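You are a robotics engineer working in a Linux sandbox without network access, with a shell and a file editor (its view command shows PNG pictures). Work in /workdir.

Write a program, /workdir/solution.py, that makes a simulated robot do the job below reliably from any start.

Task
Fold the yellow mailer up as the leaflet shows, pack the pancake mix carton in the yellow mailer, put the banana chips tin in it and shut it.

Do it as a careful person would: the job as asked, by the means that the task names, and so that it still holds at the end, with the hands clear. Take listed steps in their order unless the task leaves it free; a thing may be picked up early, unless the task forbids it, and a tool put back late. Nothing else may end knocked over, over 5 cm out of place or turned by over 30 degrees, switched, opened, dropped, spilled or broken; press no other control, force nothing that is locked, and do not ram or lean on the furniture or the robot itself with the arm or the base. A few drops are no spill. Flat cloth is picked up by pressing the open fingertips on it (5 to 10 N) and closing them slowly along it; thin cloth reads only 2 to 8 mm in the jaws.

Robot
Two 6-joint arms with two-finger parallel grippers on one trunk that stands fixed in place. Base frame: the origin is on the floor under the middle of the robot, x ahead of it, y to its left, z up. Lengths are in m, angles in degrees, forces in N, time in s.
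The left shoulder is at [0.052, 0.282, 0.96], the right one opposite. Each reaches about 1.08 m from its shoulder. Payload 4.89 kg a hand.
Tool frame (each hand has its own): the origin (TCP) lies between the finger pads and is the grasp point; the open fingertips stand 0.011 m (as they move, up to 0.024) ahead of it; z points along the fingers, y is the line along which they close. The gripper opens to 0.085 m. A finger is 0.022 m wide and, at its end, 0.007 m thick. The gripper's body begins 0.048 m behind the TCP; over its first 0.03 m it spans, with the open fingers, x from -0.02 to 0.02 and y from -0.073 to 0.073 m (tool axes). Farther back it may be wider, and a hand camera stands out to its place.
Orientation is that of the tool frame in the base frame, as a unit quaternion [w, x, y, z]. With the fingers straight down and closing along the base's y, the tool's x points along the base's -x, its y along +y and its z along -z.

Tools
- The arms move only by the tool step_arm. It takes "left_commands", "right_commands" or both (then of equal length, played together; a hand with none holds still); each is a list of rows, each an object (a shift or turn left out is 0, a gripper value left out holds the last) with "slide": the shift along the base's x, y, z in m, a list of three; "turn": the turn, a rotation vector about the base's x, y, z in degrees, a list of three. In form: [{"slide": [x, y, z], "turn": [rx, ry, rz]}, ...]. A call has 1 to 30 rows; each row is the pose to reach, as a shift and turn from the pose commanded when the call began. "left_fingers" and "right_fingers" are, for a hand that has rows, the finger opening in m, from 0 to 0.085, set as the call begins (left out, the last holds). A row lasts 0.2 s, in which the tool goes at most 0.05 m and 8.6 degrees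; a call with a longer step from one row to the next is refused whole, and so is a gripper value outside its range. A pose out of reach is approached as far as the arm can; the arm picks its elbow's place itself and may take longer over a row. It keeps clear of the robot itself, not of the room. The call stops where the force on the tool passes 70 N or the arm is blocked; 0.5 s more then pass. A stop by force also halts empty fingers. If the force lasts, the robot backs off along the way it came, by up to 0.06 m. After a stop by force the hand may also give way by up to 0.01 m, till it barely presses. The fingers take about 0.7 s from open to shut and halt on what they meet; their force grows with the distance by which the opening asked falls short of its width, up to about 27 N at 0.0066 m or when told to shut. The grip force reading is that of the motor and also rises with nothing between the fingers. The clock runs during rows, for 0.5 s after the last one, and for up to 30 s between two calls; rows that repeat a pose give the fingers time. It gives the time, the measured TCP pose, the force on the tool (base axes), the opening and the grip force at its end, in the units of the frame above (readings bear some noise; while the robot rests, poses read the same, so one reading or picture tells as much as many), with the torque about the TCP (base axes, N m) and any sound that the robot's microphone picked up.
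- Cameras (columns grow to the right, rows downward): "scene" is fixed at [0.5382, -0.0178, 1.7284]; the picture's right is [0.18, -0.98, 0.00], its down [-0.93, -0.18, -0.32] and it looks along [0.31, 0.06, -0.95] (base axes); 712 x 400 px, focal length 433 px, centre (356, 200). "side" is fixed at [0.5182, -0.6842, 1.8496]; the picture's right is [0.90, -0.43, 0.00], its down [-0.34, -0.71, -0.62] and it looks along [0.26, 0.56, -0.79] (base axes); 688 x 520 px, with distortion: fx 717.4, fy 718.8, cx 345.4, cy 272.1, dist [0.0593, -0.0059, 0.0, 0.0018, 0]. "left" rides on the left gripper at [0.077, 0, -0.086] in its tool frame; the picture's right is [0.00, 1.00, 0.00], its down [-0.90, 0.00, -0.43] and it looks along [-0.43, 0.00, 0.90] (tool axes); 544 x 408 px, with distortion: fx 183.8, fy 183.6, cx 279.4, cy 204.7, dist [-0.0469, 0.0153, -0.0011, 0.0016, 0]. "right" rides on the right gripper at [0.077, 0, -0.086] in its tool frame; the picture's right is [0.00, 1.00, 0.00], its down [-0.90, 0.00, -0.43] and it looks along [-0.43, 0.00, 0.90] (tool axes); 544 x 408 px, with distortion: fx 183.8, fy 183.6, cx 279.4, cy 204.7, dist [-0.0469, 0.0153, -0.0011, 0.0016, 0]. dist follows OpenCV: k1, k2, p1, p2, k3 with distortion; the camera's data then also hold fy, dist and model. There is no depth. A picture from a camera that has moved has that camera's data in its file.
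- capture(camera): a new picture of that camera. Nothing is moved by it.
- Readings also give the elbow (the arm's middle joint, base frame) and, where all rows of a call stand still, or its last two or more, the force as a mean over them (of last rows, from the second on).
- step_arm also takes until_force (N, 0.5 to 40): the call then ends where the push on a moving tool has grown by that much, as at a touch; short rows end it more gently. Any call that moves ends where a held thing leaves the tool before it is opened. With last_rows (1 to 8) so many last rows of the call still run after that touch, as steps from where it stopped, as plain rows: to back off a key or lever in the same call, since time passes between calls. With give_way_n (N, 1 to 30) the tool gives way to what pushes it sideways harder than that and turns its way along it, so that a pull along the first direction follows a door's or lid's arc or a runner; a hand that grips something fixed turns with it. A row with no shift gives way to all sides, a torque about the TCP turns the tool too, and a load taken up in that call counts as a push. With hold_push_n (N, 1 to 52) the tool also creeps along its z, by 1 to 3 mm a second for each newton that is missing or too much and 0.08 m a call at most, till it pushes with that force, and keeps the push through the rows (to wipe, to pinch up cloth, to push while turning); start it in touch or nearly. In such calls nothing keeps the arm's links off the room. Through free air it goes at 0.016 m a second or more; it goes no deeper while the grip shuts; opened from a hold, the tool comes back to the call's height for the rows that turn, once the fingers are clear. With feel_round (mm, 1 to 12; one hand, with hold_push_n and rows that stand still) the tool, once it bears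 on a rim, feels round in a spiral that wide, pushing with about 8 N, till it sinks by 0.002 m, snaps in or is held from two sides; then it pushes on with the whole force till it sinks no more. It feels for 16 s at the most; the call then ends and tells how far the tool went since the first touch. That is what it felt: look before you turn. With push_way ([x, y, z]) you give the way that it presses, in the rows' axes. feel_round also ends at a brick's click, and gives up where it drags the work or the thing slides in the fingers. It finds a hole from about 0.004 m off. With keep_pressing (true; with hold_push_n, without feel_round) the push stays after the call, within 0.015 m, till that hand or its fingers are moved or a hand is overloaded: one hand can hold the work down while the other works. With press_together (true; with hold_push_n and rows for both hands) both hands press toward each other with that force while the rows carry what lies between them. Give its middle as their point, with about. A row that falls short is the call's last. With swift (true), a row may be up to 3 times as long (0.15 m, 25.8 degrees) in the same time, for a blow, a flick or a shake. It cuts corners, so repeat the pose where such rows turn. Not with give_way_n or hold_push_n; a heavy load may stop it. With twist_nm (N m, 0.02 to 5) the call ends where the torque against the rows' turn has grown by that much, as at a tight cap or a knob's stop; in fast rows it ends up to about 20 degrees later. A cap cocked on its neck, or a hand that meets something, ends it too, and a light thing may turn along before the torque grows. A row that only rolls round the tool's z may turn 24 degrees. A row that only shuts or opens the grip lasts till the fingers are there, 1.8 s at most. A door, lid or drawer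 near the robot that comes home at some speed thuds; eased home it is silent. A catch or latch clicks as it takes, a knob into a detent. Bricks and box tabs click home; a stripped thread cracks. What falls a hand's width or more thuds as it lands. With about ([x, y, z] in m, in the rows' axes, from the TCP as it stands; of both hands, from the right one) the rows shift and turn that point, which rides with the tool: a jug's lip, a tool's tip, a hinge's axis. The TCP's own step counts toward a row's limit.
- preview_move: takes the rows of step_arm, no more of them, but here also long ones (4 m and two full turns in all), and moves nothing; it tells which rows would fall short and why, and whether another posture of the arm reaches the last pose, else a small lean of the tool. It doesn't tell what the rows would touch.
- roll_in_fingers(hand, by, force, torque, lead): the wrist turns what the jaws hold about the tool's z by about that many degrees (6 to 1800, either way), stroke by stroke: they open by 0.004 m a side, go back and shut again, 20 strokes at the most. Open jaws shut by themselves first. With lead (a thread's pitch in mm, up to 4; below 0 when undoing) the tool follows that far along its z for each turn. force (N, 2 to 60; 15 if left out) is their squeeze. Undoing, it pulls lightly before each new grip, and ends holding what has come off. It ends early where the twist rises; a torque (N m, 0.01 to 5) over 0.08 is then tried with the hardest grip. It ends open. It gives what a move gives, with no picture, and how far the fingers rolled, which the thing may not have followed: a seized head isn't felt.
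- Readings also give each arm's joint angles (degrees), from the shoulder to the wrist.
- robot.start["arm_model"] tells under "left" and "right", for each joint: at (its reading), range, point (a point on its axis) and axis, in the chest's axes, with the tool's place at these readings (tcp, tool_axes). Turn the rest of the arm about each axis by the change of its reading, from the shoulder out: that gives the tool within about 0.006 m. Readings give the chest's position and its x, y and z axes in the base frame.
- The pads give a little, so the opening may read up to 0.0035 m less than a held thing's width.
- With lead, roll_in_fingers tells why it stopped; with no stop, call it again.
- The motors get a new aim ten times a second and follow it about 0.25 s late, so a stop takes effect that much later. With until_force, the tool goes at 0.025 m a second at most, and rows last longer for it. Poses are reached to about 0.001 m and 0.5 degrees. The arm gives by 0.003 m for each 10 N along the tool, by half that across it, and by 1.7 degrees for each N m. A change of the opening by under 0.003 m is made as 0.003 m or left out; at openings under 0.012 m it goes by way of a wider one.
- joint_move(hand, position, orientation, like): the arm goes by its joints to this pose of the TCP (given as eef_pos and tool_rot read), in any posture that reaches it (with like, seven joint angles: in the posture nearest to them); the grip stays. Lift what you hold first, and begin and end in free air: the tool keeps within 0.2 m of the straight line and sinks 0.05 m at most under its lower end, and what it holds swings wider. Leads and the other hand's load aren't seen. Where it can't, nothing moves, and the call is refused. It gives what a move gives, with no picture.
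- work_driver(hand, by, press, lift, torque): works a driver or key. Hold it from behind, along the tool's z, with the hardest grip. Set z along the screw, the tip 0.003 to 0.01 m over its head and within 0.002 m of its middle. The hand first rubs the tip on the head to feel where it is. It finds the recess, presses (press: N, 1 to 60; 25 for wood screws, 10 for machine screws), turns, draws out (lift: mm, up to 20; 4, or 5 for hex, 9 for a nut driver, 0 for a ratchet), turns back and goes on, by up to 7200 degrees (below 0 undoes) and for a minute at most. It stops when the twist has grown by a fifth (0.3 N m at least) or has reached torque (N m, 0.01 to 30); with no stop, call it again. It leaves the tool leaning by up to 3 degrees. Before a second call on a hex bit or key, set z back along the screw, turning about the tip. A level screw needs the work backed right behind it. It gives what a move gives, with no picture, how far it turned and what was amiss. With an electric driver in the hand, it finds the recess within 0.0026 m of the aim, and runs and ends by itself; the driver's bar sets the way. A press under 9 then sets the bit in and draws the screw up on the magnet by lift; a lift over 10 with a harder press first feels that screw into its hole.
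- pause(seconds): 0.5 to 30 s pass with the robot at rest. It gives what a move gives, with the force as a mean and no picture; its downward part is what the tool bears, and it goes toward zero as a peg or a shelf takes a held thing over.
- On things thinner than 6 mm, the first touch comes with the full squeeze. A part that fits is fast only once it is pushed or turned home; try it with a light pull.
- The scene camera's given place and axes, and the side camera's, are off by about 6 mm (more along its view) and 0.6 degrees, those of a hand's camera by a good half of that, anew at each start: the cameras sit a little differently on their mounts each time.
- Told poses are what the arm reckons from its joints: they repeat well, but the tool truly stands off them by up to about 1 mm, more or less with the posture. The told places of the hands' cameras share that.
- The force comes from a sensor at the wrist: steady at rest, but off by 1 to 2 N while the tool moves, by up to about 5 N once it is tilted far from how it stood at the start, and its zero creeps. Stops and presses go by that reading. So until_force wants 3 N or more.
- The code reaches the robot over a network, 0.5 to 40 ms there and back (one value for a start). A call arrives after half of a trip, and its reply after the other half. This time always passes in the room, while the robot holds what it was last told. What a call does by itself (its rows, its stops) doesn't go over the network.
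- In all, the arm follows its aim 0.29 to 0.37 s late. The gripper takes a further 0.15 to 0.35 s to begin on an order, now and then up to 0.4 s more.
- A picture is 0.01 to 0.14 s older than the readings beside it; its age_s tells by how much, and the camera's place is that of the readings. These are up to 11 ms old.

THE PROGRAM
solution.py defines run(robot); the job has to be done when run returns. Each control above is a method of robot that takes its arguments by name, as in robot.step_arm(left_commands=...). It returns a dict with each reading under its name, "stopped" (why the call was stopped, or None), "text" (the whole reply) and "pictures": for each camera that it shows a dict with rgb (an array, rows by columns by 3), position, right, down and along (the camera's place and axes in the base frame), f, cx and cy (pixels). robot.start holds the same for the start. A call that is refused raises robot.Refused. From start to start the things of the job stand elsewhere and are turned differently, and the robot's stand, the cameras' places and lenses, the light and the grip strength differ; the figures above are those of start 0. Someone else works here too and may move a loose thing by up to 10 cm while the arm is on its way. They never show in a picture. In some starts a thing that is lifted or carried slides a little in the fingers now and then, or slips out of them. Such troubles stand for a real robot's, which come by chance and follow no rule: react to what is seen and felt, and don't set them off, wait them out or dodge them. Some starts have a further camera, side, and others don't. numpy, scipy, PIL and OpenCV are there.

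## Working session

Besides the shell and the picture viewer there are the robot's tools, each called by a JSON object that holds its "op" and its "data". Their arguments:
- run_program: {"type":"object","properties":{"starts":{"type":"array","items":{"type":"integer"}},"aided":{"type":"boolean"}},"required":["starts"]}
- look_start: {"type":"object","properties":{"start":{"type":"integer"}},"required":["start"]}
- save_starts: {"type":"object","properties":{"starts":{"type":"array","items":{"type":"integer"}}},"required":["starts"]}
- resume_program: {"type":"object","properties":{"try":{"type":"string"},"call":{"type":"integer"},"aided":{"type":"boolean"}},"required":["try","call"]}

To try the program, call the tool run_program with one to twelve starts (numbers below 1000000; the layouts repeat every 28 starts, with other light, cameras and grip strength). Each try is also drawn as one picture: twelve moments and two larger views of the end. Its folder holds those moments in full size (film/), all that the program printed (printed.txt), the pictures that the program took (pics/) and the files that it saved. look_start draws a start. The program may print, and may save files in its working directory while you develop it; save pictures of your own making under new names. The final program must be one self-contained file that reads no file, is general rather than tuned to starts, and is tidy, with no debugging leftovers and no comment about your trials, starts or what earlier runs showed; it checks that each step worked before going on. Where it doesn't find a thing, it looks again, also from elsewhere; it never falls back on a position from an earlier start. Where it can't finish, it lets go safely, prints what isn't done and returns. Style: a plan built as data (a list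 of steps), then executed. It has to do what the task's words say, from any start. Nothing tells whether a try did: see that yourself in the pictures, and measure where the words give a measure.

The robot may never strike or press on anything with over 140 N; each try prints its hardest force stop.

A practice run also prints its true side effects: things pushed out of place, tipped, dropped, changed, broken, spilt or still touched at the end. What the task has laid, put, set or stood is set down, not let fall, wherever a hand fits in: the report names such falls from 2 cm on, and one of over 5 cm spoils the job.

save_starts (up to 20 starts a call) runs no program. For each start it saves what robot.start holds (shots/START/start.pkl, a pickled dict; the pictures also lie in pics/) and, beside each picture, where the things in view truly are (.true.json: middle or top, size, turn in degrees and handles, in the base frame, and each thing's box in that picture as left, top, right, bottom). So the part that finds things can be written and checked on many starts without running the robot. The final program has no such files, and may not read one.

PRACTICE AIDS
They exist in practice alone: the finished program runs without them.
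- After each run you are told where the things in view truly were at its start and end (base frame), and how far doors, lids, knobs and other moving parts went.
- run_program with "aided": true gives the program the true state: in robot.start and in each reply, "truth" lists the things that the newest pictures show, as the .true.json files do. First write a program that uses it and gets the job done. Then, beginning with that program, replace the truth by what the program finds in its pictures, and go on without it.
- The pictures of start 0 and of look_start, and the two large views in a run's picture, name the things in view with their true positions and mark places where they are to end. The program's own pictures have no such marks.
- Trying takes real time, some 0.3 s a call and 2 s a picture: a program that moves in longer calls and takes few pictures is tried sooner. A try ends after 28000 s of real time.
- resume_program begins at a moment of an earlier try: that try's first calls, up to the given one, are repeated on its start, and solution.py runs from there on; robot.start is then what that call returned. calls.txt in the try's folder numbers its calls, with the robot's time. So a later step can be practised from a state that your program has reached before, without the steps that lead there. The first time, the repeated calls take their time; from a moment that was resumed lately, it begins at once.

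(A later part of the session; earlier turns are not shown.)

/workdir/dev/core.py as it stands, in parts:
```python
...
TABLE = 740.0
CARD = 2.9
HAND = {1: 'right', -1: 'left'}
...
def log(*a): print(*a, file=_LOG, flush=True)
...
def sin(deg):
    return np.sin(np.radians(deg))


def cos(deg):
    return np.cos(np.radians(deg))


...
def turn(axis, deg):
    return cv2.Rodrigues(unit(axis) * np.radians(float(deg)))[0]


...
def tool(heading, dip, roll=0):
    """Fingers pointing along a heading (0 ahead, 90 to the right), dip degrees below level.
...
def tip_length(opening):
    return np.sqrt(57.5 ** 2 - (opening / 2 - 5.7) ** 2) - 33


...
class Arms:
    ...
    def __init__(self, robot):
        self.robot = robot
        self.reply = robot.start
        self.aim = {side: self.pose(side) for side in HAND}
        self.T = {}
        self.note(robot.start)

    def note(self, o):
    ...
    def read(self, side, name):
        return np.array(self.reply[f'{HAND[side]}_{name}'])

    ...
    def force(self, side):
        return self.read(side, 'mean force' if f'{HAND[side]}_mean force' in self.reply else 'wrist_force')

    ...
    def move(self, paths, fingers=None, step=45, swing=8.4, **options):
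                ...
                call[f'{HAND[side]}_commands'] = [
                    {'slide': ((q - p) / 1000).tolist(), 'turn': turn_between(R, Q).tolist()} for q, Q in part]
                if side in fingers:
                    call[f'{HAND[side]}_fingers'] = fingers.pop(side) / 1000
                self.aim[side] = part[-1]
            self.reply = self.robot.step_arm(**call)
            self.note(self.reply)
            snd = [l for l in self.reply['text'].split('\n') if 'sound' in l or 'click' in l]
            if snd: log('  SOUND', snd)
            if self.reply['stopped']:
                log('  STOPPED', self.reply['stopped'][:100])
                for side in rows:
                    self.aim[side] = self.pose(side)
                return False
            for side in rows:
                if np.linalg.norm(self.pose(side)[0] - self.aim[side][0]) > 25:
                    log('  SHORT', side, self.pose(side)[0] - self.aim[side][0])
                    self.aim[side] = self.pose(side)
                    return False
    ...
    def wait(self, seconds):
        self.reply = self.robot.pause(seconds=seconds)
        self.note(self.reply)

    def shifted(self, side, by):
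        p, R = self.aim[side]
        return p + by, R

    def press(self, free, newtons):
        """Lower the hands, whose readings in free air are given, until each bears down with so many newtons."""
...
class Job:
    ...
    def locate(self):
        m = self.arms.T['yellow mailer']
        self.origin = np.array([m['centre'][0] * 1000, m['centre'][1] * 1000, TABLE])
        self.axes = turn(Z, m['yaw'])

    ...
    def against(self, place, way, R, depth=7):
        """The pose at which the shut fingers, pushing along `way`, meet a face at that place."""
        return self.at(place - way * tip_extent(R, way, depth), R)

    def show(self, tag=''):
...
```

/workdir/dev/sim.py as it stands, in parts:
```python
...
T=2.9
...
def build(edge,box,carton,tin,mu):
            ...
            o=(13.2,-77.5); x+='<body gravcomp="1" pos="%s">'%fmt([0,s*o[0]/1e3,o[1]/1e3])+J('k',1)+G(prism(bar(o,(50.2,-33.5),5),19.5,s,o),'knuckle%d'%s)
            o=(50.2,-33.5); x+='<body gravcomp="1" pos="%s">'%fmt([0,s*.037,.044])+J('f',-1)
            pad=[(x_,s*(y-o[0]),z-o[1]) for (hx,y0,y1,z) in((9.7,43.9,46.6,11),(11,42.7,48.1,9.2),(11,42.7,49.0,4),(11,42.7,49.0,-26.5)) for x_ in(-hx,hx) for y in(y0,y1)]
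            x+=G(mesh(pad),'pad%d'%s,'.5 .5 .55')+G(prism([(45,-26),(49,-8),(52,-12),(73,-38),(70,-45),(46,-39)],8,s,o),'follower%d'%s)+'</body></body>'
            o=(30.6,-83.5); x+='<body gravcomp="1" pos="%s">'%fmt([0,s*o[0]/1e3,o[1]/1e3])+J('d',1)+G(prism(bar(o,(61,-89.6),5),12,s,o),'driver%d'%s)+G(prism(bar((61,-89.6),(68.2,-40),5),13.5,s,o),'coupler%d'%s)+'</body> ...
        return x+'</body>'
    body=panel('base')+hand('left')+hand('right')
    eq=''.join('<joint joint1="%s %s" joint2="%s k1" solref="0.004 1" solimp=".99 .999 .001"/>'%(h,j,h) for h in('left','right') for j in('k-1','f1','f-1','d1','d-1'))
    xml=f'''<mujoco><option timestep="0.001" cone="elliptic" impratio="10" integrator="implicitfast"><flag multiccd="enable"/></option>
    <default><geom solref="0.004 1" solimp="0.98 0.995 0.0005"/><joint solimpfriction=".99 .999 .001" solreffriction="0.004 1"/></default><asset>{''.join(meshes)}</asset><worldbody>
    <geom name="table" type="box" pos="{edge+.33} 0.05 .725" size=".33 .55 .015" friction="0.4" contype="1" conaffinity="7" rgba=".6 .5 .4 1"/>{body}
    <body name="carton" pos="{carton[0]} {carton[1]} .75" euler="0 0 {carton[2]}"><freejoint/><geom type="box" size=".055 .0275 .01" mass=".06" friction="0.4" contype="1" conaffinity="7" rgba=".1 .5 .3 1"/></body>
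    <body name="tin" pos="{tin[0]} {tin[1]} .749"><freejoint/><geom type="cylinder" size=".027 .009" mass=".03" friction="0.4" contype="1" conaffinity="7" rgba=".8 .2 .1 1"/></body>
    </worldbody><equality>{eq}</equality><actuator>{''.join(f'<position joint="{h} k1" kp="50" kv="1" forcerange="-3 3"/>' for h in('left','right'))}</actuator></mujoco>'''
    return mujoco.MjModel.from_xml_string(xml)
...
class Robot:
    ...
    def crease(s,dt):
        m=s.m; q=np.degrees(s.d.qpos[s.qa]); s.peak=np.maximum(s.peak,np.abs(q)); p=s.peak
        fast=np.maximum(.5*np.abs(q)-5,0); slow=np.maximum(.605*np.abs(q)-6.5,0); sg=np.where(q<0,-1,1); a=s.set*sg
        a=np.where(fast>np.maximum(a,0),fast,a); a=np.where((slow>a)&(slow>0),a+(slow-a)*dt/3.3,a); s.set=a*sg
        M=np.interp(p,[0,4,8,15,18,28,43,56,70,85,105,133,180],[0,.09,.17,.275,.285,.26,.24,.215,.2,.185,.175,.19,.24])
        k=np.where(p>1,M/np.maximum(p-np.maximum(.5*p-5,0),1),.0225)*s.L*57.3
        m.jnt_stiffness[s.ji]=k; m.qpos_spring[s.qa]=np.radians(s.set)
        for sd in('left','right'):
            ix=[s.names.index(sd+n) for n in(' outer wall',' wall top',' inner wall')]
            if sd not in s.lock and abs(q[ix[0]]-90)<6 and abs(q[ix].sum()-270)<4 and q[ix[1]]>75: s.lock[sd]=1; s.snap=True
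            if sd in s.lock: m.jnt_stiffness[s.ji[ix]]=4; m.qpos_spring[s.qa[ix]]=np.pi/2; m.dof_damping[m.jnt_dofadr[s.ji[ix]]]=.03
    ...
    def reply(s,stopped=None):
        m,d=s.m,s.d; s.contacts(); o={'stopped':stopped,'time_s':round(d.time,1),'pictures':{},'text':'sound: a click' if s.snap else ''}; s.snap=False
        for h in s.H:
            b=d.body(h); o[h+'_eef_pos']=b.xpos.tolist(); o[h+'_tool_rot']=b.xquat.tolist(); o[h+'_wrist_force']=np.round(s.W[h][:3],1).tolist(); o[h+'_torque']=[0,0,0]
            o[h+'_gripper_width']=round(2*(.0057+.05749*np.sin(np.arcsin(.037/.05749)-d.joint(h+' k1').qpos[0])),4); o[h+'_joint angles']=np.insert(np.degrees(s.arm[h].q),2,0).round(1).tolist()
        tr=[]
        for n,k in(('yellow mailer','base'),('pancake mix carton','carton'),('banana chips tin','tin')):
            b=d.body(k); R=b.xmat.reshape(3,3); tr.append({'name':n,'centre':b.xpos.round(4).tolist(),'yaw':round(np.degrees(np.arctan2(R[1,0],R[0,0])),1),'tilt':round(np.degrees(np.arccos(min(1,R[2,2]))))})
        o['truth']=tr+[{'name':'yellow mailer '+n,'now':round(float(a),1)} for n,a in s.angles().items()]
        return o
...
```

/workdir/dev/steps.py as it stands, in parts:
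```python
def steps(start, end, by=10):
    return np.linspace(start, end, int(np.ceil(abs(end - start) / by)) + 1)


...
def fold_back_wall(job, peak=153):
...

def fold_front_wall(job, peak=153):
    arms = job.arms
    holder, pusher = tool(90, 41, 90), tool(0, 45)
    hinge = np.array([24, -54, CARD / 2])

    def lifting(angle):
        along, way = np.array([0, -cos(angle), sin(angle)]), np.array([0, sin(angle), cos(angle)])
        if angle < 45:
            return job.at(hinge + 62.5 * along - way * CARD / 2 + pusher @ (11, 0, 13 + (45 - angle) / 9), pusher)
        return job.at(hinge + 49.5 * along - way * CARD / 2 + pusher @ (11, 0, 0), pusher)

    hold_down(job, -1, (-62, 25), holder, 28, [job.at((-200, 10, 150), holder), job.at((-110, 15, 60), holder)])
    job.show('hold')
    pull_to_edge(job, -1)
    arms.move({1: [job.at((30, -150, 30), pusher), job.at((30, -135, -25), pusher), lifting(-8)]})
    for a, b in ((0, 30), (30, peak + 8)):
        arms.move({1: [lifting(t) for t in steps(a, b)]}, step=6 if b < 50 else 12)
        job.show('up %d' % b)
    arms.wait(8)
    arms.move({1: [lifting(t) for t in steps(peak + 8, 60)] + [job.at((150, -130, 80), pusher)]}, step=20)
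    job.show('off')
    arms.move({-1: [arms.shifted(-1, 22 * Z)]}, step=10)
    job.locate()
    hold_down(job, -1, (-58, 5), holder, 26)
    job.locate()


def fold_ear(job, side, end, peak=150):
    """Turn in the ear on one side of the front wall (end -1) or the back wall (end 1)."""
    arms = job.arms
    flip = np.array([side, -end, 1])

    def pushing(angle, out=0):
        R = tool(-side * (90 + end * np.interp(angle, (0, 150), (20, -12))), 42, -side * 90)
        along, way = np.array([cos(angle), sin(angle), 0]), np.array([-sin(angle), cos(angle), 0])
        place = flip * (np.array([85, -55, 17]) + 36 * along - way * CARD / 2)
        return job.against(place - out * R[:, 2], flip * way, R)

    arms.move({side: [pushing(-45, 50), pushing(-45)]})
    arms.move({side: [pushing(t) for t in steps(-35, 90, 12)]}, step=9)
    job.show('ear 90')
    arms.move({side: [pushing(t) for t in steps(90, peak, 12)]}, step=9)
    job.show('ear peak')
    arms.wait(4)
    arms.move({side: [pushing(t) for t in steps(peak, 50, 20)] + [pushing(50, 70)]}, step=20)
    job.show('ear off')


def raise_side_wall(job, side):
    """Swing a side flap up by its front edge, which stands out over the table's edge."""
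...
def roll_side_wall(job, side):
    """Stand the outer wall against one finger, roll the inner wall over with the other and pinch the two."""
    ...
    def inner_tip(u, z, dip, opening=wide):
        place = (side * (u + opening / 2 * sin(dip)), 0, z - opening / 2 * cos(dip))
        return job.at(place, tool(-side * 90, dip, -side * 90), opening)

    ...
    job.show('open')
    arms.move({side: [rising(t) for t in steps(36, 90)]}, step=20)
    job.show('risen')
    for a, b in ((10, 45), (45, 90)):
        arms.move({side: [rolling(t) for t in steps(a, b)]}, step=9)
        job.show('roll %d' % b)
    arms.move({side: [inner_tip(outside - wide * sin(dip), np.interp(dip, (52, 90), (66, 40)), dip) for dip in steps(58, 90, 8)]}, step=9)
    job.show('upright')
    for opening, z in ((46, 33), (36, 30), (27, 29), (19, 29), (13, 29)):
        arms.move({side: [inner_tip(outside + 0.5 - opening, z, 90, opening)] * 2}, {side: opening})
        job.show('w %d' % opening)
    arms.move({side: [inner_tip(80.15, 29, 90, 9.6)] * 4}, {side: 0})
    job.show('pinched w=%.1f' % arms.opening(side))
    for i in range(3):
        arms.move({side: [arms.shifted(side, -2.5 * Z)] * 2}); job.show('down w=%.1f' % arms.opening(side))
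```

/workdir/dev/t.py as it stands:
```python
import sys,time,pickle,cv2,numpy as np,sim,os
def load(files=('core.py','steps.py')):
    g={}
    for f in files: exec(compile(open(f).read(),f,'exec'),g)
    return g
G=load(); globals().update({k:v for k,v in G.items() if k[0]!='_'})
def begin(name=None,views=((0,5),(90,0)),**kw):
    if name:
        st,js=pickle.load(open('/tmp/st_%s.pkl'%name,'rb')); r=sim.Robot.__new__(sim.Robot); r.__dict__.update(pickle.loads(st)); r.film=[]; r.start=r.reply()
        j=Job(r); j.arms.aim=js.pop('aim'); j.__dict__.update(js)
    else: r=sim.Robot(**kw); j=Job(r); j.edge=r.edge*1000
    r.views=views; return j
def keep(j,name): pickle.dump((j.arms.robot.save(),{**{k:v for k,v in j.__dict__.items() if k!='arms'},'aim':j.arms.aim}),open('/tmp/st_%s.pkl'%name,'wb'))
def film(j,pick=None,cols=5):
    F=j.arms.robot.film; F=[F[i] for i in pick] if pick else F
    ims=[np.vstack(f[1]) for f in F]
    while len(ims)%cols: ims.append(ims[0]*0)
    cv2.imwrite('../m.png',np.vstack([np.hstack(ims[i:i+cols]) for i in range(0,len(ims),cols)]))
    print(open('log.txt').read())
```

```bash
cd /workdir/dev; python - <<'E'
s=open('steps.py').read()
a=s.index("    for opening, z in ((46, 33)")
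s=s[:a]+'''    for opening, z in ((46, 33), (34, 27), (23, 22), (13, 22)):
        arms.move({side: [inner_tip(outside + 0.5 - opening, z, 90, opening)] * 2}, {side: opening})
    job.show('w 13')
    arms.clicks = 0
    for k in range(1, 9):
        arms.move({side: [job.at((side * (84.2 + 0.9 * k), 0, 22 - 1.2 * k), tool(-side * 90, 90 + 2 * k, -side * 90), 13)] * 2})
        job.show('lock %d' % k)
        if arms.clicks >= 2:
            break
    arms.move({side: [job.at((side * 85, 0, 22), tool(-side * 90, 90, -side * 90), 30)]}, {side: 30})
    job.show('locked')


def flatten_wall_top(job, side):
    arms = job.arms
    R = tool(-side * 90, 90, -side * 90)
    arms.move({side: [job.at((side * 85, -5, 82), R, 30)]})
    arms.move({side: [job.at((side * 83, -5, 73), R)] * 3}, {side: 0})
    arms.move({side: [job.at((side * 83, -5, 58), R)] * 8}, step=5)
    job.show('flattened')
    arms.move({side: [job.at((side * 85, -5, 80), R)]})
    job.show('up')


def hold_side_wall(job, side, newtons):
    arms = job.arms
    R = tool(-side * 90, 90, -side * 90)
    arms.move({side: [job.at((side * 85, -8, 82), R, 32)] * 3}, {side: 32})
    arms.move({side: [job.at((side * 85, -8, 28), R, 10)]})
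    free = arms.force(side)
    arms.move({side: [arms.aim[side]] * 4}, {side: 0})
    if newtons:
        arms.press({side: free}, newtons)
    job.show('holding w=%.1f' % arms.opening(side))


def let_go_wall(job, side):
    arms = job.arms
    R = tool(-side * 90, 90, -side * 90)
    arms.move({side: [job.at((side * 85, -8, 28), R, 10)] * 3}, {side: 30})
    arms.move({side: [job.at((side * 85, -8, 90), R, 30), job.at((side * 200, -60, 150), R, 30)]})


def slide_back(job):
    """With a hand on each side wall, slide the mailer in from the table's edge."""
    arms = job.arms
    by = np.array([job.edge + 72 - job.origin[0], 0, 0])
    lifted = {side: job.at((side * 85, -8, 29), tool(-side * 90, 90, -side * 90), 10) for side in HAND}
    arms.move({side: [(p, R), (p + by, R)] for side, (p, R) in lifted.items()}, step=15)
    job.origin = job.origin + by
    job.show('slid back')


def pack_carton(job):
    arms = job.arms
    t = arms.T['pancake mix carton']
    c, yaw = np.array(t['centre']) * 1000, t['yaw']
    yaw = (yaw - 60 + 90) % 180 - 90 + 60
    R = turn(Z, yaw) @ np.diag([1., -1, -1])
    def at(z): return np.array([c[0], c[1], TABLE + z + tip_length(55)]), R
    arms.move({-1: [at(150), at(50)]}, {-1: 80})
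    arms.move({-1: [at(10)]}, step=20)
    arms.move({-1: [at(10)] * 4}, {-1: 53})
    log('grip', arms.opening(-1), arms.read(-1, 'grip_force') if 'left_grip_force' in arms.reply else '')
    R = turn(X, 7) @ tool(90, 90)
    spot = np.array([0, 3, 25.0])
    arms.move({-1: [at(110), job.at(spot + (-200, -30, 100), R, 55), job.at(spot - R[:, 2] * 70 - 14 * Y, R, 55)]}, step=35)
    job.show('over')
    arms.move({-1: [job.at(spot - R[:, 2] * 20 - 2 * Y, R, 55), job.at(spot, R, 55)]}, step=12)
    job.show('in')
    arms.move({}, {-1: 60})
    job.show('released')
    arms.move({-1: [job.at(spot - R[:, 2] * 20 - 2 * Y, R, 55), job.at(spot - R[:, 2] * 70 - 14 * Y, R, 55), job.at((-220, -60, 150), R, 55)]}, step=30)
    job.show('out')
    log(job.axes.T @ (np.array(arms.T['pancake mix carton']['centre']) * 1000 - job.origin), arms.T['pancake mix carton']['yaw'])


def pack_tin(job):
    arms = job.arms
    c = np.array(arms.T['banana chips tin']['centre']) * 1000
    R = turn(Z, -90) @ tool(0, 90)
    def at(z): return np.array([c[0], c[1], TABLE + z + tip_length(54)]), R
    arms.move({1: [at(150), at(50)]}, {1: 80})
    arms.move({1: [at(4)]}, step=20)
    arms.move({1: [at(4)] * 4}, {1: 50})
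    log('grip', arms.opening(1), arms.read(1, 'grip_force') if 'right_grip_force' in arms.reply else '')
    R = tool(0, 90)
    spot = np.array([0, -6, 28.0])
    arms.move({1: [at(110), job.at(spot + (200, -30, 90), R, 54), job.at(spot + (0, -15, 70), R, 54), job.at(spot + 25 * Z, R, 54)]}, step=35)
    arms.move({1: [job.at(spot, R, 54)]}, step=8)
    job.show('in')
    arms.move({}, {1: 64})
    arms.move({1: [job.at(spot + (0, -8, 60), R, 54), job.at((220, -60, 150), R, 54)]}, step=30)
    job.show('out')
    log(job.axes.T @ (np.array(arms.T['banana chips tin']['centre']) * 1000 - job.origin))


def fold_wing(job, side, peak=158):
    arms = job.arms
    holder = -side
    H = tool(side * 90, 60)
    grip = np.array([holder * 8, -54.5, 36.0])
    arms.move({holder: [job.at(grip - H[:, 2] * 70, H, 24)]}, {holder: 24})
    arms.move({holder: [job.at(grip, H, 3)]}, step=25)
    free = arms.force(holder)
    arms.move({holder: [arms.aim[holder]] * 4}, {holder: 0})
    arms.press({holder: free}, 20)
    job.show('holding')
    flip = np.array([side, 1, 1])

    def pushing(angle, out=0):
        R = tool(-side * np.interp(angle, (0, 60, 160), (110, 90, 35)), 30, -side * 90)
        along, way = np.array([cos(angle), -sin(angle), 0]), np.array([-sin(angle), -cos(angle), 0])
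        place = flip * (np.array([77, 56, 106]) + 39 * along - way * CARD / 2)
        return job.against(place - out * R[:, 2], flip * way, R)

    arms.move({side: [job.at((side * 200, 30, 130), pushing(0)[1]), pushing(-25, 50), pushing(-25)][1:]}, {side: 0})
    for a, b in ((-15, 30), (30, 90), (90, peak + 8)):
        arms.move({side: [pushing(t) for t in steps(a, b, 12)]}, step=9)
        job.show('wing %d' % b)
    arms.wait(7)
    arms.move({side: [pushing(t) for t in steps(peak + 8, 60, 20)] + [pushing(60, 80)]}, step=20)
    job.show('wing off')
    arms.move({holder: [job.at(grip, H, 3)] * 3}, {holder: 24})
    arms.move({holder: [job.at(grip - H[:, 2] * 60, H, 24), job.at((holder * 220, -60, 150), H, 24)]})
    job.show('let go')


def hold_wall_top(job, side):
    arms = job.arms
    R = tool(-side * 90, 45, -side * 90)
    spot = np.array([side * 84.5, -22, 66.0])
    arms.move({side: [job.against(spot + (side * 40, 0, 30), -Z, R), job.against(spot + 8 * Z, -Z, R)]}, {side: 0})
    free = arms.force(side)
    arms.move({side: [job.against(spot - 4 * Z, -Z, R)]}, step=4)
    arms.press({side: free}, 18)
    job.show('top held')


def fold_tuck_flap(job):
    arms = job.arms
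    hinge = np.array([0, 56, 168.8])

    def gripping(angle, out=0):
        R = tool(0, 90 - angle, 90)
        return job.at(hinge - R[:, 2] * (14 + out), R, 3)

    arms.move({1: [job.at((180, -20, 270), tool(0, 90, 90)), gripping(0, 65)]}, {1: 40})
    arms.move({1: [gripping(0)]}, step=25)
    arms.move({1: [gripping(0)] * 4}, {1: 0})
    job.show('flap gripped')
    for a, b in ((0, 30), (30, 95)):
        arms.move({1: [gripping(t) for t in steps(a, b, 7)]})
        job.show('flap %d' % b)
    arms.wait(3)
    arms.move({1: [gripping(t) for t in steps(95, 52, 8)]})
    arms.move({}, {1: 30})
    arms.move({1: [gripping(52, 60)]}, step=25)
    job.show('flap off')


def shut_lid(job):
    arms = job.arms
    wide = 40

    def cupping(lid, depth, lean, opening=wide):
        """The rear fingertip on the lid, `depth` short of the flap's crease; the hand leans to the front."""
        along, outward = np.array([0, -sin(lid), cos(lid)]), np.array([0, cos(lid), sin(lid)])
        R = tool(0, 90 - lean, 90)
        tip = np.array([0, 55, 64.5]) + (104.3 - depth) * along + outward * CARD / 2
        return job.at(tip - np.array([0, cos(lean), sin(lean)]) * opening / 2, R, opening)

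    arms.move({1: [cupping(0, -65, 0), cupping(0, -35, 0)]}, {1: wide})
    job.show('over')
    for d in (-5, 16):
        arms.move({1: [cupping(0, d, 0)]}, step=7)
        job.show('cup %d' % d)
    for a, b in ((0, 25), (25, 50), (50, 58), (58, 64)):
        arms.move({1: [cupping(t, np.interp(t, (0, 55), (16, 24)), np.interp(t, (0, 55), (0, 38))) for t in steps(a, b, 5)]}, step=10)
        job.show('lid %d' % b)
    for lid, lean, opening in ((66, 25, 50), (69, 10, 62)):
        arms.move({1: [cupping(lid, 26, lean, opening)]}, {1: opening})
        job.show('lid %d' % lid)
    arms.move({1: [cupping(t, 26, np.interp(t, (69, 80), (10, 0)), 62) for t in steps(69, 92, 4)]}, step=6)
    job.show('shut')
    arms.wait(8)
    arms.move({1: [arms.shifted(1, 60 * Z)]}, step=10)
    job.show('off')
    arms.move({-1: [arms.shifted(-1, 12 * Z), arms.shifted(-1, job.axes @ (-80, 0, 80))]}, step=20)
    arms.wait(3)
    job.show('end')
'''
s=s.replace("def fold_front_wall(job, peak=153):","def fold_front_wall(job, peak=151):")
s=s.replace("[pushing(-45, 50), pushing(-45)]})\n    arms.move({side: [pushing(t) for t in steps(-35, 90, 12)]}","[pushing(-55, 50), pushing(-55)]}, {side: 0})\n    arms.move({side: [pushing(t) for t in steps(-45, 90, 12)]}")
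open('steps.py','w').write(s)
s=open('core.py').read()
s=s.replace("            if snd: log('  SOUND', snd)\n","            if snd: log('  SOUND', snd)\n            self.clicks += self.reply['text'].count('click')\n").replace("        self.T = {}\n","        self.T = {}\n        self.clicks = 0\n")
open('core.py','w').write(s)
s=open('sim.py').read()
s=s.replace("'sound: a click'","'heard: click, click'").replace("abs(q[ix].sum()-270)<4 and q[ix[1]]>75","abs(q[ix].sum()-270)<5 and q[ix[1]]>68")
s=s.replace("""<flag multiccd="enable"/></option>""","""<flag multiccd="enable"/></option>""").replace('integrator="implicitfast"','integrator="implicitfast" noslip_iterations="3"')
open('sim.py','w').write(s)
E
cat > t1.py <<'E'
from t import *
j=begin(edge=.675,box=(.725,0.02,-90),carton=(.81,.36,113),tin=(.85,-.33),views=((0,20),(90,0)))
fold_back_wall(j); j.locate(); fold_front_wall(j); j.locate(); fold_ear(j,1,-1); fold_ear(j,1,1); keep(j,'ears')
raise_side_wall(j,1); j.locate(); keep(j,'raised'); roll_side_wall(j,1); flatten_wall_top(j,1); j.locate(); hold_side_wall(j,1,20); keep(j,'rolled')
log('=====')
a=j.arms; a.move({-1:[a.shifted(-1,30*Z),j.at((-190,-10,110),tool(90,41,90))]}); j.locate()
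fold_ear(j,-1,-1); fold_ear(j,-1,1); raise_side_wall(j,-1); j.locate(); roll_side_wall(j,-1); flatten_wall_top(j,-1); j.locate(); hold_side_wall(j,-1,0); slide_back(j); let_go_wall(j,-1); let_go_wall(j,1); j.locate(); keep(j,'box')
print(open('log.txt').read())
E
time python t1.py > /tmp/o.txt; grep -c . /tmp/o.txt; grep -n "REACH\|LOW\|fast" /tmp/o.txt | head -5 | cut -c1-200; sed -n '/=====/,$p' /tmp/o.txt | cut -c1-130 | paste - - | sed 's/  */ /g' | cut -c1-210
```

```text
153
=====	ear 90 | bw=75 rfe=78 row=1 rwt=2 rlw=38 lfe=2 llw=0 | 4,22 -83 tilt2 L-3,-2,1 R0,-1,47
 L.pad>base 5; R.pad>rfe 77; R.pad>rbe 30; L.plug>llw 1; R.plug>rlw 2; L.pad>lfe 5; L.pad>fw 4 | arms 153 elbow 105 	ear peak | | 5,24 -85 tilt1 L-3,-2,1 R1,-2,45
 L.pad>fw 5; R.pad>rfe 66; R.pad>rbe 37; L.knuckle>lfe 6; L.knuckle>fw 7 | arms 176 elbow 119 	ear off | bw=78 lid=1 rfe=76 rbe=72 riw=77 rlw=39 lfe=1 | -2,-9 -64 tilt1 L0,0,0 R3,1,41
 L.knuckle>fw 4; R.pad>rfe 65; R.pad>rbe 36; L.knuckle>lfe 3; L.pad>fw 3; L.pad>lfe 2 | arms 176 elbow 119 	ear 90 | bw=81 lid=0 rbe=71 lbe=92 llw=9 | -3,-9 -64 tilt1 L-4,0,1 R4,0,40
 R.pad>rfe 85; R.pad>rbe 8; L.pad>lbe 5; L.coupler>llw 16 | arms 209 elbow 101 	ear peak | bw=80 lid=5 rlw=38 lbe=138 llw=32 | -2,-1 -69 tilt1 L-9,-1,4 R1,-4,42
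 R.pad>rfe 66; L.pad>lbe 5; R.plug>rlw 5; L.palm>llw 8; R.pad>rbe 3 | arms 176 elbow 119 	ear off | bw=77 lid=0 rbe=70 lbe=82 llw=10 | -3,-10 -64 tilt1 L0,0,0 R2,-6,38
 R.pad>rfe 66; R.plug>rlw 5; L.palm>llw 6; L.pad>lbe 3; R.pad>rbe 10; L.coupler>llw 0 | arms 176 elbow 118 	pulled -143 | bw=79 lid=1 rfe=75 rbe=68 rlw=35 | 59,123 -62 tilt1 L0,0,0 R0,-5,33
 R.pad>rfe 83; R.plug>rlw 4; R.pad>rbe 11 | arms 289 elbow 48 	pulled -12 | bw=78 rlw=36 | 5,11 -62 tilt1 L0,0,0 R-4,-3,31
 R.pad>rfe 61; R.plug>rlw 3; R.pad>rbe 6 | arms 336 elbow 45 	side 30 | fw=92 bw=79 rfe=74 rbe=67 row=8 low=3 lwt=11 liw=8 | 0,2 -61 tilt8 L-3,0,-3 R9,1,31
 R.pad>rfe 74; R.plug>rlw 3; R.pad>rbe 0; L.follower>liw 1; L.pad>liw 3 | arms 208 elbow 112 	side 70 | fw=89 bw=80 rfe=75 row=18 riw=78 lfe=2 lwt=86 liw=9 | 2,2 -61 tilt17 L-6,-1,-2 R14,2,28
 R.pad>rfe 62; L.pad>liw 6 | arms 144 elbow 106 	side 92 | fw=93 bw=82 lid=0 rfe=73 rbe=66 row=2 rlw=27 low=0 lwt=45 liw=1 | -1,1 -61 tilt1 L0,0,0 R-2,4,28
 R.pad>rfe 58; L.pad>liw 5; R.pad>rbe 18; R.plug>rlw 3 | arms 100 elbow 99 	side off | bw=78 lid=3 rfe=72 rbe=65 rlw=34 lwt=41 | -2,0 -60 tilt1 L0,0,0 R0,3,26
 R.pad>rfe 67; R.plug>rlw 4; R.pad>rbe 3; L.pad>liw 0 | arms 100 elbow 99 	open | bw=77 lid=1 row=1 rlw=36 | 0,-1 -60 tilt1 L0,0,0 R-4,4,25
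 R.pad>rfe 68; R.plug>rlw 4; R.pad>rbe 1 | arms 229 elbow 118 	risen | low=3 lwt=99 liw=9 | 3,-2 -60 tilt1 L-13,1,3 R5,1,25
 R.pad>rfe 69; R.plug>rlw 0; R.pad>rbe 1; L.pad>liw 15 | arms 249 elbow 108 	roll 45 | fw=92 bw=78 rfe=111 rbe=99 row=30 rwt=1 riw=77 | 35,-2 -60 L-18,4,3 R7,-5,26
 R.pad>rfe 70; L.pad>liw 34; R.plug>rlw 0; R.pad>rbe 40; R.coupler>riw 1; R.knuckle>rfe 34 | arms 211 elbow 104 	roll 90 | fw=93 bw=77 rfe=114 rbe=101 row=32 riw=76 low=0 lwt=101 liw=10 | 35,-2 -60 L-18,-1,38 R
 R.pad>rfe 34; R.knuckle>rfe 34; R.pad>rbe 17; R.coupler>riw 1; L.pad>liw 31 | arms 172 elbow 98 	upright | fw=94 rfe=116 rbe=103 row=33 riw=75 liw=9 | 37,-2 -60 L-16,0,15 R1,-2,27
 R.pad>rfe 52; R.knuckle>rfe 24; R.pad>rbe 18; R.coupler>riw 0; L.pad>liw 30 | arms 73 elbow 71 	w 13 | bw=76 lid=0 rfe=115 rbe=75 lbe=80 low=-1 lwt=103 liw=8 | 38,-1 -59 L-18,1,39 R8,4,26
 R.pad>rfe 66; R.knuckle>rfe 9; R.pad>rbe 9; L.pad>liw 41; R.coupler>riw 0 | arms 78 elbow 72 	lock 1 | bw=77 rfe=114 low=0 liw=7 | 39,-1 -59 L-17,0,37 R9,4,26
 R.pad>rfe 70; R.knuckle>rfe 11; R.coupler>riw 0; L.pad>liw 30 | arms 85 elbow 74 	lock 2 | rfe=115 riw=74 lfe=1 lwt=104 liw=6 | 38,-1 -59 L-17,0,34 R7,4,26
 R.pad>rfe 70; R.knuckle>rfe 13; R.coupler>riw 0; L.pad>liw 29 | arms 77 elbow 73 	lock 3 | rfe=116 liw=5 | 38,-1 -59 L-17,1,33 R6,4,26
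 R.pad>rfe 48; R.knuckle>rfe 11; R.coupler>riw 0; L.pad>liw 28 | arms 68 elbow 71 	lock 4 | bw=78 row=34 lwt=105 | 38,-1 -59 L-17,1,32 R5,3,25
 R.pad>rfe 50; R.knuckle>rfe 9; R.coupler>riw 0; L.pad>liw 27 | arms 60 elbow 69 	lock 5 | rfe=117 lfe=2 liw=4 | 38,-1 -59 L-16,0,32 R4,3,26
 R.pad>rfe 51; R.knuckle>rfe 8; R.coupler>riw 0; L.pad>liw 26 | arms 52 elbow 67 	lock 6 | lwt=106 | 38,-1 -59 L-16,-1,27 R1,3,24
 R.pad>rfe 52; R.knuckle>rfe 7; R.coupler>riw 0; L.pad>liw 25 | arms 44 elbow 66 	lock 7 | | 38,-1 -59 L-16,-1,27 R0,3,24
 R.pad>rfe 52; R.knuckle>rfe 8; R.coupler>riw 0; L.pad>liw 24 | arms 36 elbow 64 	lock 8 | riw=73 liw=3 | 38,-1 -59 L-14,-1,29 R3,5,27
 R.pad>rfe 51; R.knuckle>rfe 8; R.coupler>riw 0; L.pad>liw 23 | arms 26 elbow 62 	locked | bw=80 rfe=118 lwt=105 liw=4 | 39,-1 -59 L-12,0,5 R3,2,25
 R.pad>rfe 50; R.knuckle>rfe 12; L.pad>liw 15; R.coupler>riw 0 | arms 61 elbow 69 	flattened | bw=84 lid=1 rfe=121 rbe=76 row=36 riw=72 lwt=60 liw=1 | 41,2 -62 L0,0,0 R2,0,24
 R.pad>rfe 54; R.knuckle>rfe 14; R.coupler>riw 0; L.pad>liw 9 | arms 93 elbow 75 	up | | 42,3 -63 L0,0,0 R4,1,26
 R.pad>rfe 53; R.knuckle>rfe 8; R.coupler>riw 0 | arms 95 elbow 75 	holding w=-6.0 | rfe=123 rbe=77 row=37 lfe=1 | 2,3 -65 L0,0,0 R5,-1,25
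 R.pad>rfe 54; R.knuckle>rfe 8; R.coupler>riw 0 | arms 54 elbow 66 	slid back | rfe=120 riw=70 lbe=83 | 11,-7 -61 L0,0,0 R-1,4,18
 R.pad>rfe 61; R.knuckle>rfe 9; R.coupler>riw 0; R.driver>riw 0; L.pad>lbe 0 | arms 65 elbow 46 	 SHORT 1 [ -3.9 12.6 -21.7]
	
real	0m58.979s
user	0m58.701s
sys	0m0.155s
```

```bash
cd /workdir/dev; wc -l *.py; cat core.py
```

```text
  172 core.py
   22 e1.py
   24 e2.py
   28 e3.py
   33 e4.py
   27 e5.py
   18 e6.py
   11 edge.py
   74 lib0.py
   22 main.py
  198 sim.py
  379 steps.py
   19 t.py
    4 t0.py
    8 t1.py
    3 t2.py
   23 viz.py
 1065 total
import numpy as np
import cv2
from scipy.spatial.transform import Rotation

X, Y, Z = np.eye(3)
TABLE = 740.0
CARD = 2.9
HAND = {1: 'right', -1: 'left'}
_LOG = open('log.txt', 'w')
def log(*a): print(*a, file=_LOG, flush=True)
np.set_printoptions(precision=1, suppress=True, linewidth=200)


class Trouble(Exception):
    pass


def sin(deg):
    return np.sin(np.radians(deg))


def cos(deg):
    return np.cos(np.radians(deg))


def unit(v):
    return np.asarray(v, float) / np.linalg.norm(v)


def turn(axis, deg):
    return cv2.Rodrigues(unit(axis) * np.radians(float(deg)))[0]


def turn_between(R0, R1):
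    return Rotation.from_matrix(R1 @ R0.T).as_rotvec(degrees=True)


def tool(heading, dip, roll=0):
    """Fingers pointing along a heading (0 ahead, 90 to the right), dip degrees below level.

    With no roll the camera is on the under side; a positive roll brings it round to the fingers' right.
    """
    level = np.array([[0, -1, 0], [0, 0, 1], [-1, 0, 0]], float)
    return turn(Z, -heading) @ turn(X, -dip) @ level @ turn(Z, -roll)


def tip_length(opening):
    return np.sqrt(57.5 ** 2 - (opening / 2 - 5.7) ** 2) - 33


def tip_extent(R, way, depth=7):
    """How far the last `depth` mm of the shut fingers stand out from the middle of their tips along `way`."""
    x, y, z = R.T @ way
    return max(a * abs(x) + b * abs(y) + c * z for a, b, c in ((9.7, 3.9, 0), (11, 5.4, -2), (11, 6.3, -depth)))


class Arms:
    """Moves both hands; hands are told by side (1 right, -1 left), poses are (place in mm, axes)."""

    def __init__(self, robot):
        self.robot = robot
        self.reply = robot.start
        self.aim = {side: self.pose(side) for side in HAND}
        self.T = {}
        self.clicks = 0
        self.note(robot.start)

    def note(self, o):
        t = o.get('truth')
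        if t:
            for x in (t['things'] if isinstance(t, dict) else t): self.T[x['name'].replace('yellow mailer ', '')] = x

    def read(self, side, name):
        return np.array(self.reply[f'{HAND[side]}_{name}'])

    def pose(self, side):
        return self.read(side, 'eef_pos') * 1000, Rotation.from_quat(np.roll(self.read(side, 'tool_rot'), -1)).as_matrix()

    def force(self, side):
        return self.read(side, 'mean force' if f'{HAND[side]}_mean force' in self.reply else 'wrist_force')

    def opening(self, side):
        return float(self.read(side, 'gripper_width')) * 1000

    def rows(self, side, path, step, swing):
        p, R = self.aim[side]
        rows = []
        for q, Q in path:
            w = turn_between(R, Q)
            n = max(1, int(np.ceil(max(np.linalg.norm(q - p) / step, np.linalg.norm(w) / swing) - 1e-6)))
            rows += [(p + (q - p) * i / n, cv2.Rodrigues(np.radians(w) * i / n)[0] @ R) for i in range(1, n + 1)]
            p, R = q, Q
        return rows

    def move(self, paths, fingers=None, step=45, swing=8.4, **options):
        fingers = dict(fingers or {})
        paths = {**{side: [self.aim[side]] * 3 for side in fingers}, **paths}
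        rows = {side: self.rows(side, path, step, swing) for side, path in paths.items()}
        count = max(map(len, rows.values()))
        for first in range(0, count, 30):
            call = dict(options)
            for side, own in rows.items():
                p, R = self.aim[side]
                part = [own[min(i, len(own) - 1)] for i in range(first, min(first + 30, count))]
                call[f'{HAND[side]}_commands'] = [
                    {'slide': ((q - p) / 1000).tolist(), 'turn': turn_between(R, Q).tolist()} for q, Q in part]
                if side in fingers:
                    call[f'{HAND[side]}_fingers'] = fingers.pop(side) / 1000
                self.aim[side] = part[-1]
            self.reply = self.robot.step_arm(**call)
            self.note(self.reply)
            snd = [l for l in self.reply['text'].split('\n') if 'sound' in l or 'click' in l]
            if snd: log('  SOUND', snd)
            self.clicks += self.reply['text'].count('click')
            if self.reply['stopped']:
                log('  STOPPED', self.reply['stopped'][:100])
                for side in rows:
                    self.aim[side] = self.pose(side)
                return False
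            for side in rows:
                if np.linalg.norm(self.pose(side)[0] - self.aim[side][0]) > 25:
                    log('  SHORT', side, self.pose(side)[0] - self.aim[side][0])
                    self.aim[side] = self.pose(side)
                    return False
        return True

    def wait(self, seconds):
        self.reply = self.robot.pause(seconds=seconds)
        self.note(self.reply)

    def shifted(self, side, by):
        p, R = self.aim[side]
        return p + by, R

    def press(self, free, newtons):
        """Lower the hands, whose readings in free air are given, until each bears down with so many newtons."""
        for _ in range(5):
            missing = {side: newtons - (self.force(side) - zero)[2] for side, zero in free.items()}
            if all(abs(short) < 1 + 0.12 * newtons for short in missing.values()):
                return
            self.move({side: [self.shifted(side, -Z * np.clip(short / 3, -5, 5))] * 2 for side, short in missing.items()}, step=3)


class Job:
    def __init__(self, robot):
        self.arms = Arms(robot)
        self.locate()

    def locate(self):
        m = self.arms.T['yellow mailer']
        self.origin = np.array([m['centre'][0] * 1000, m['centre'][1] * 1000, TABLE])
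        self.axes = turn(Z, m['yaw'])

    def angle(self, name):
        return self.arms.T[name]['now']

    def at(self, place, R, opening=0):
        """The pose with the middle of the fingertips at a place of the mailer's frame."""
        return self.origin + self.axes @ (np.asarray(place, float) - R[:, 2] * tip_length(opening)), self.axes @ R

    def against(self, place, way, R, depth=7):
        """The pose at which the shut fingers, pushing along `way`, meet a face at that place."""
        return self.at(place - way * tip_extent(R, way, depth), R)

    def show(self, tag=''):
        a = self.arms; m = a.T['yellow mailer']
        I = lambda v: ','.join('%d' % round(x) for x in v)
        now = {n: round(v['now']) for n, v in a.T.items() if 'now' in v}; old = getattr(self, 'old', {}); self.old = now
        log(tag, '|', ' '.join('%s=%d' % (''.join(w[0] for w in n.split()) if ' ' in n else n, v) for n, v in now.items() if v != old.get(n, 0)), '|',
            I((self.axes.T @ (np.array(m['centre']) * 1000 - self.origin))[:2]), '%.0f' % m['yaw'], 'tilt%d' % m['tilt'] if m['tilt'] else '', 'L' + I(self.axes.T @ a.force(-1)), 'R' + I(self.axes.T @ a.force(1)))
        if type(a.robot).__module__ == 'sim':
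            log('      ', a.robot.report()); a.robot.film.append((tag, [a.robot.draw(az, el, 300, .5, tag) for az, el in a.robot.views]))
```

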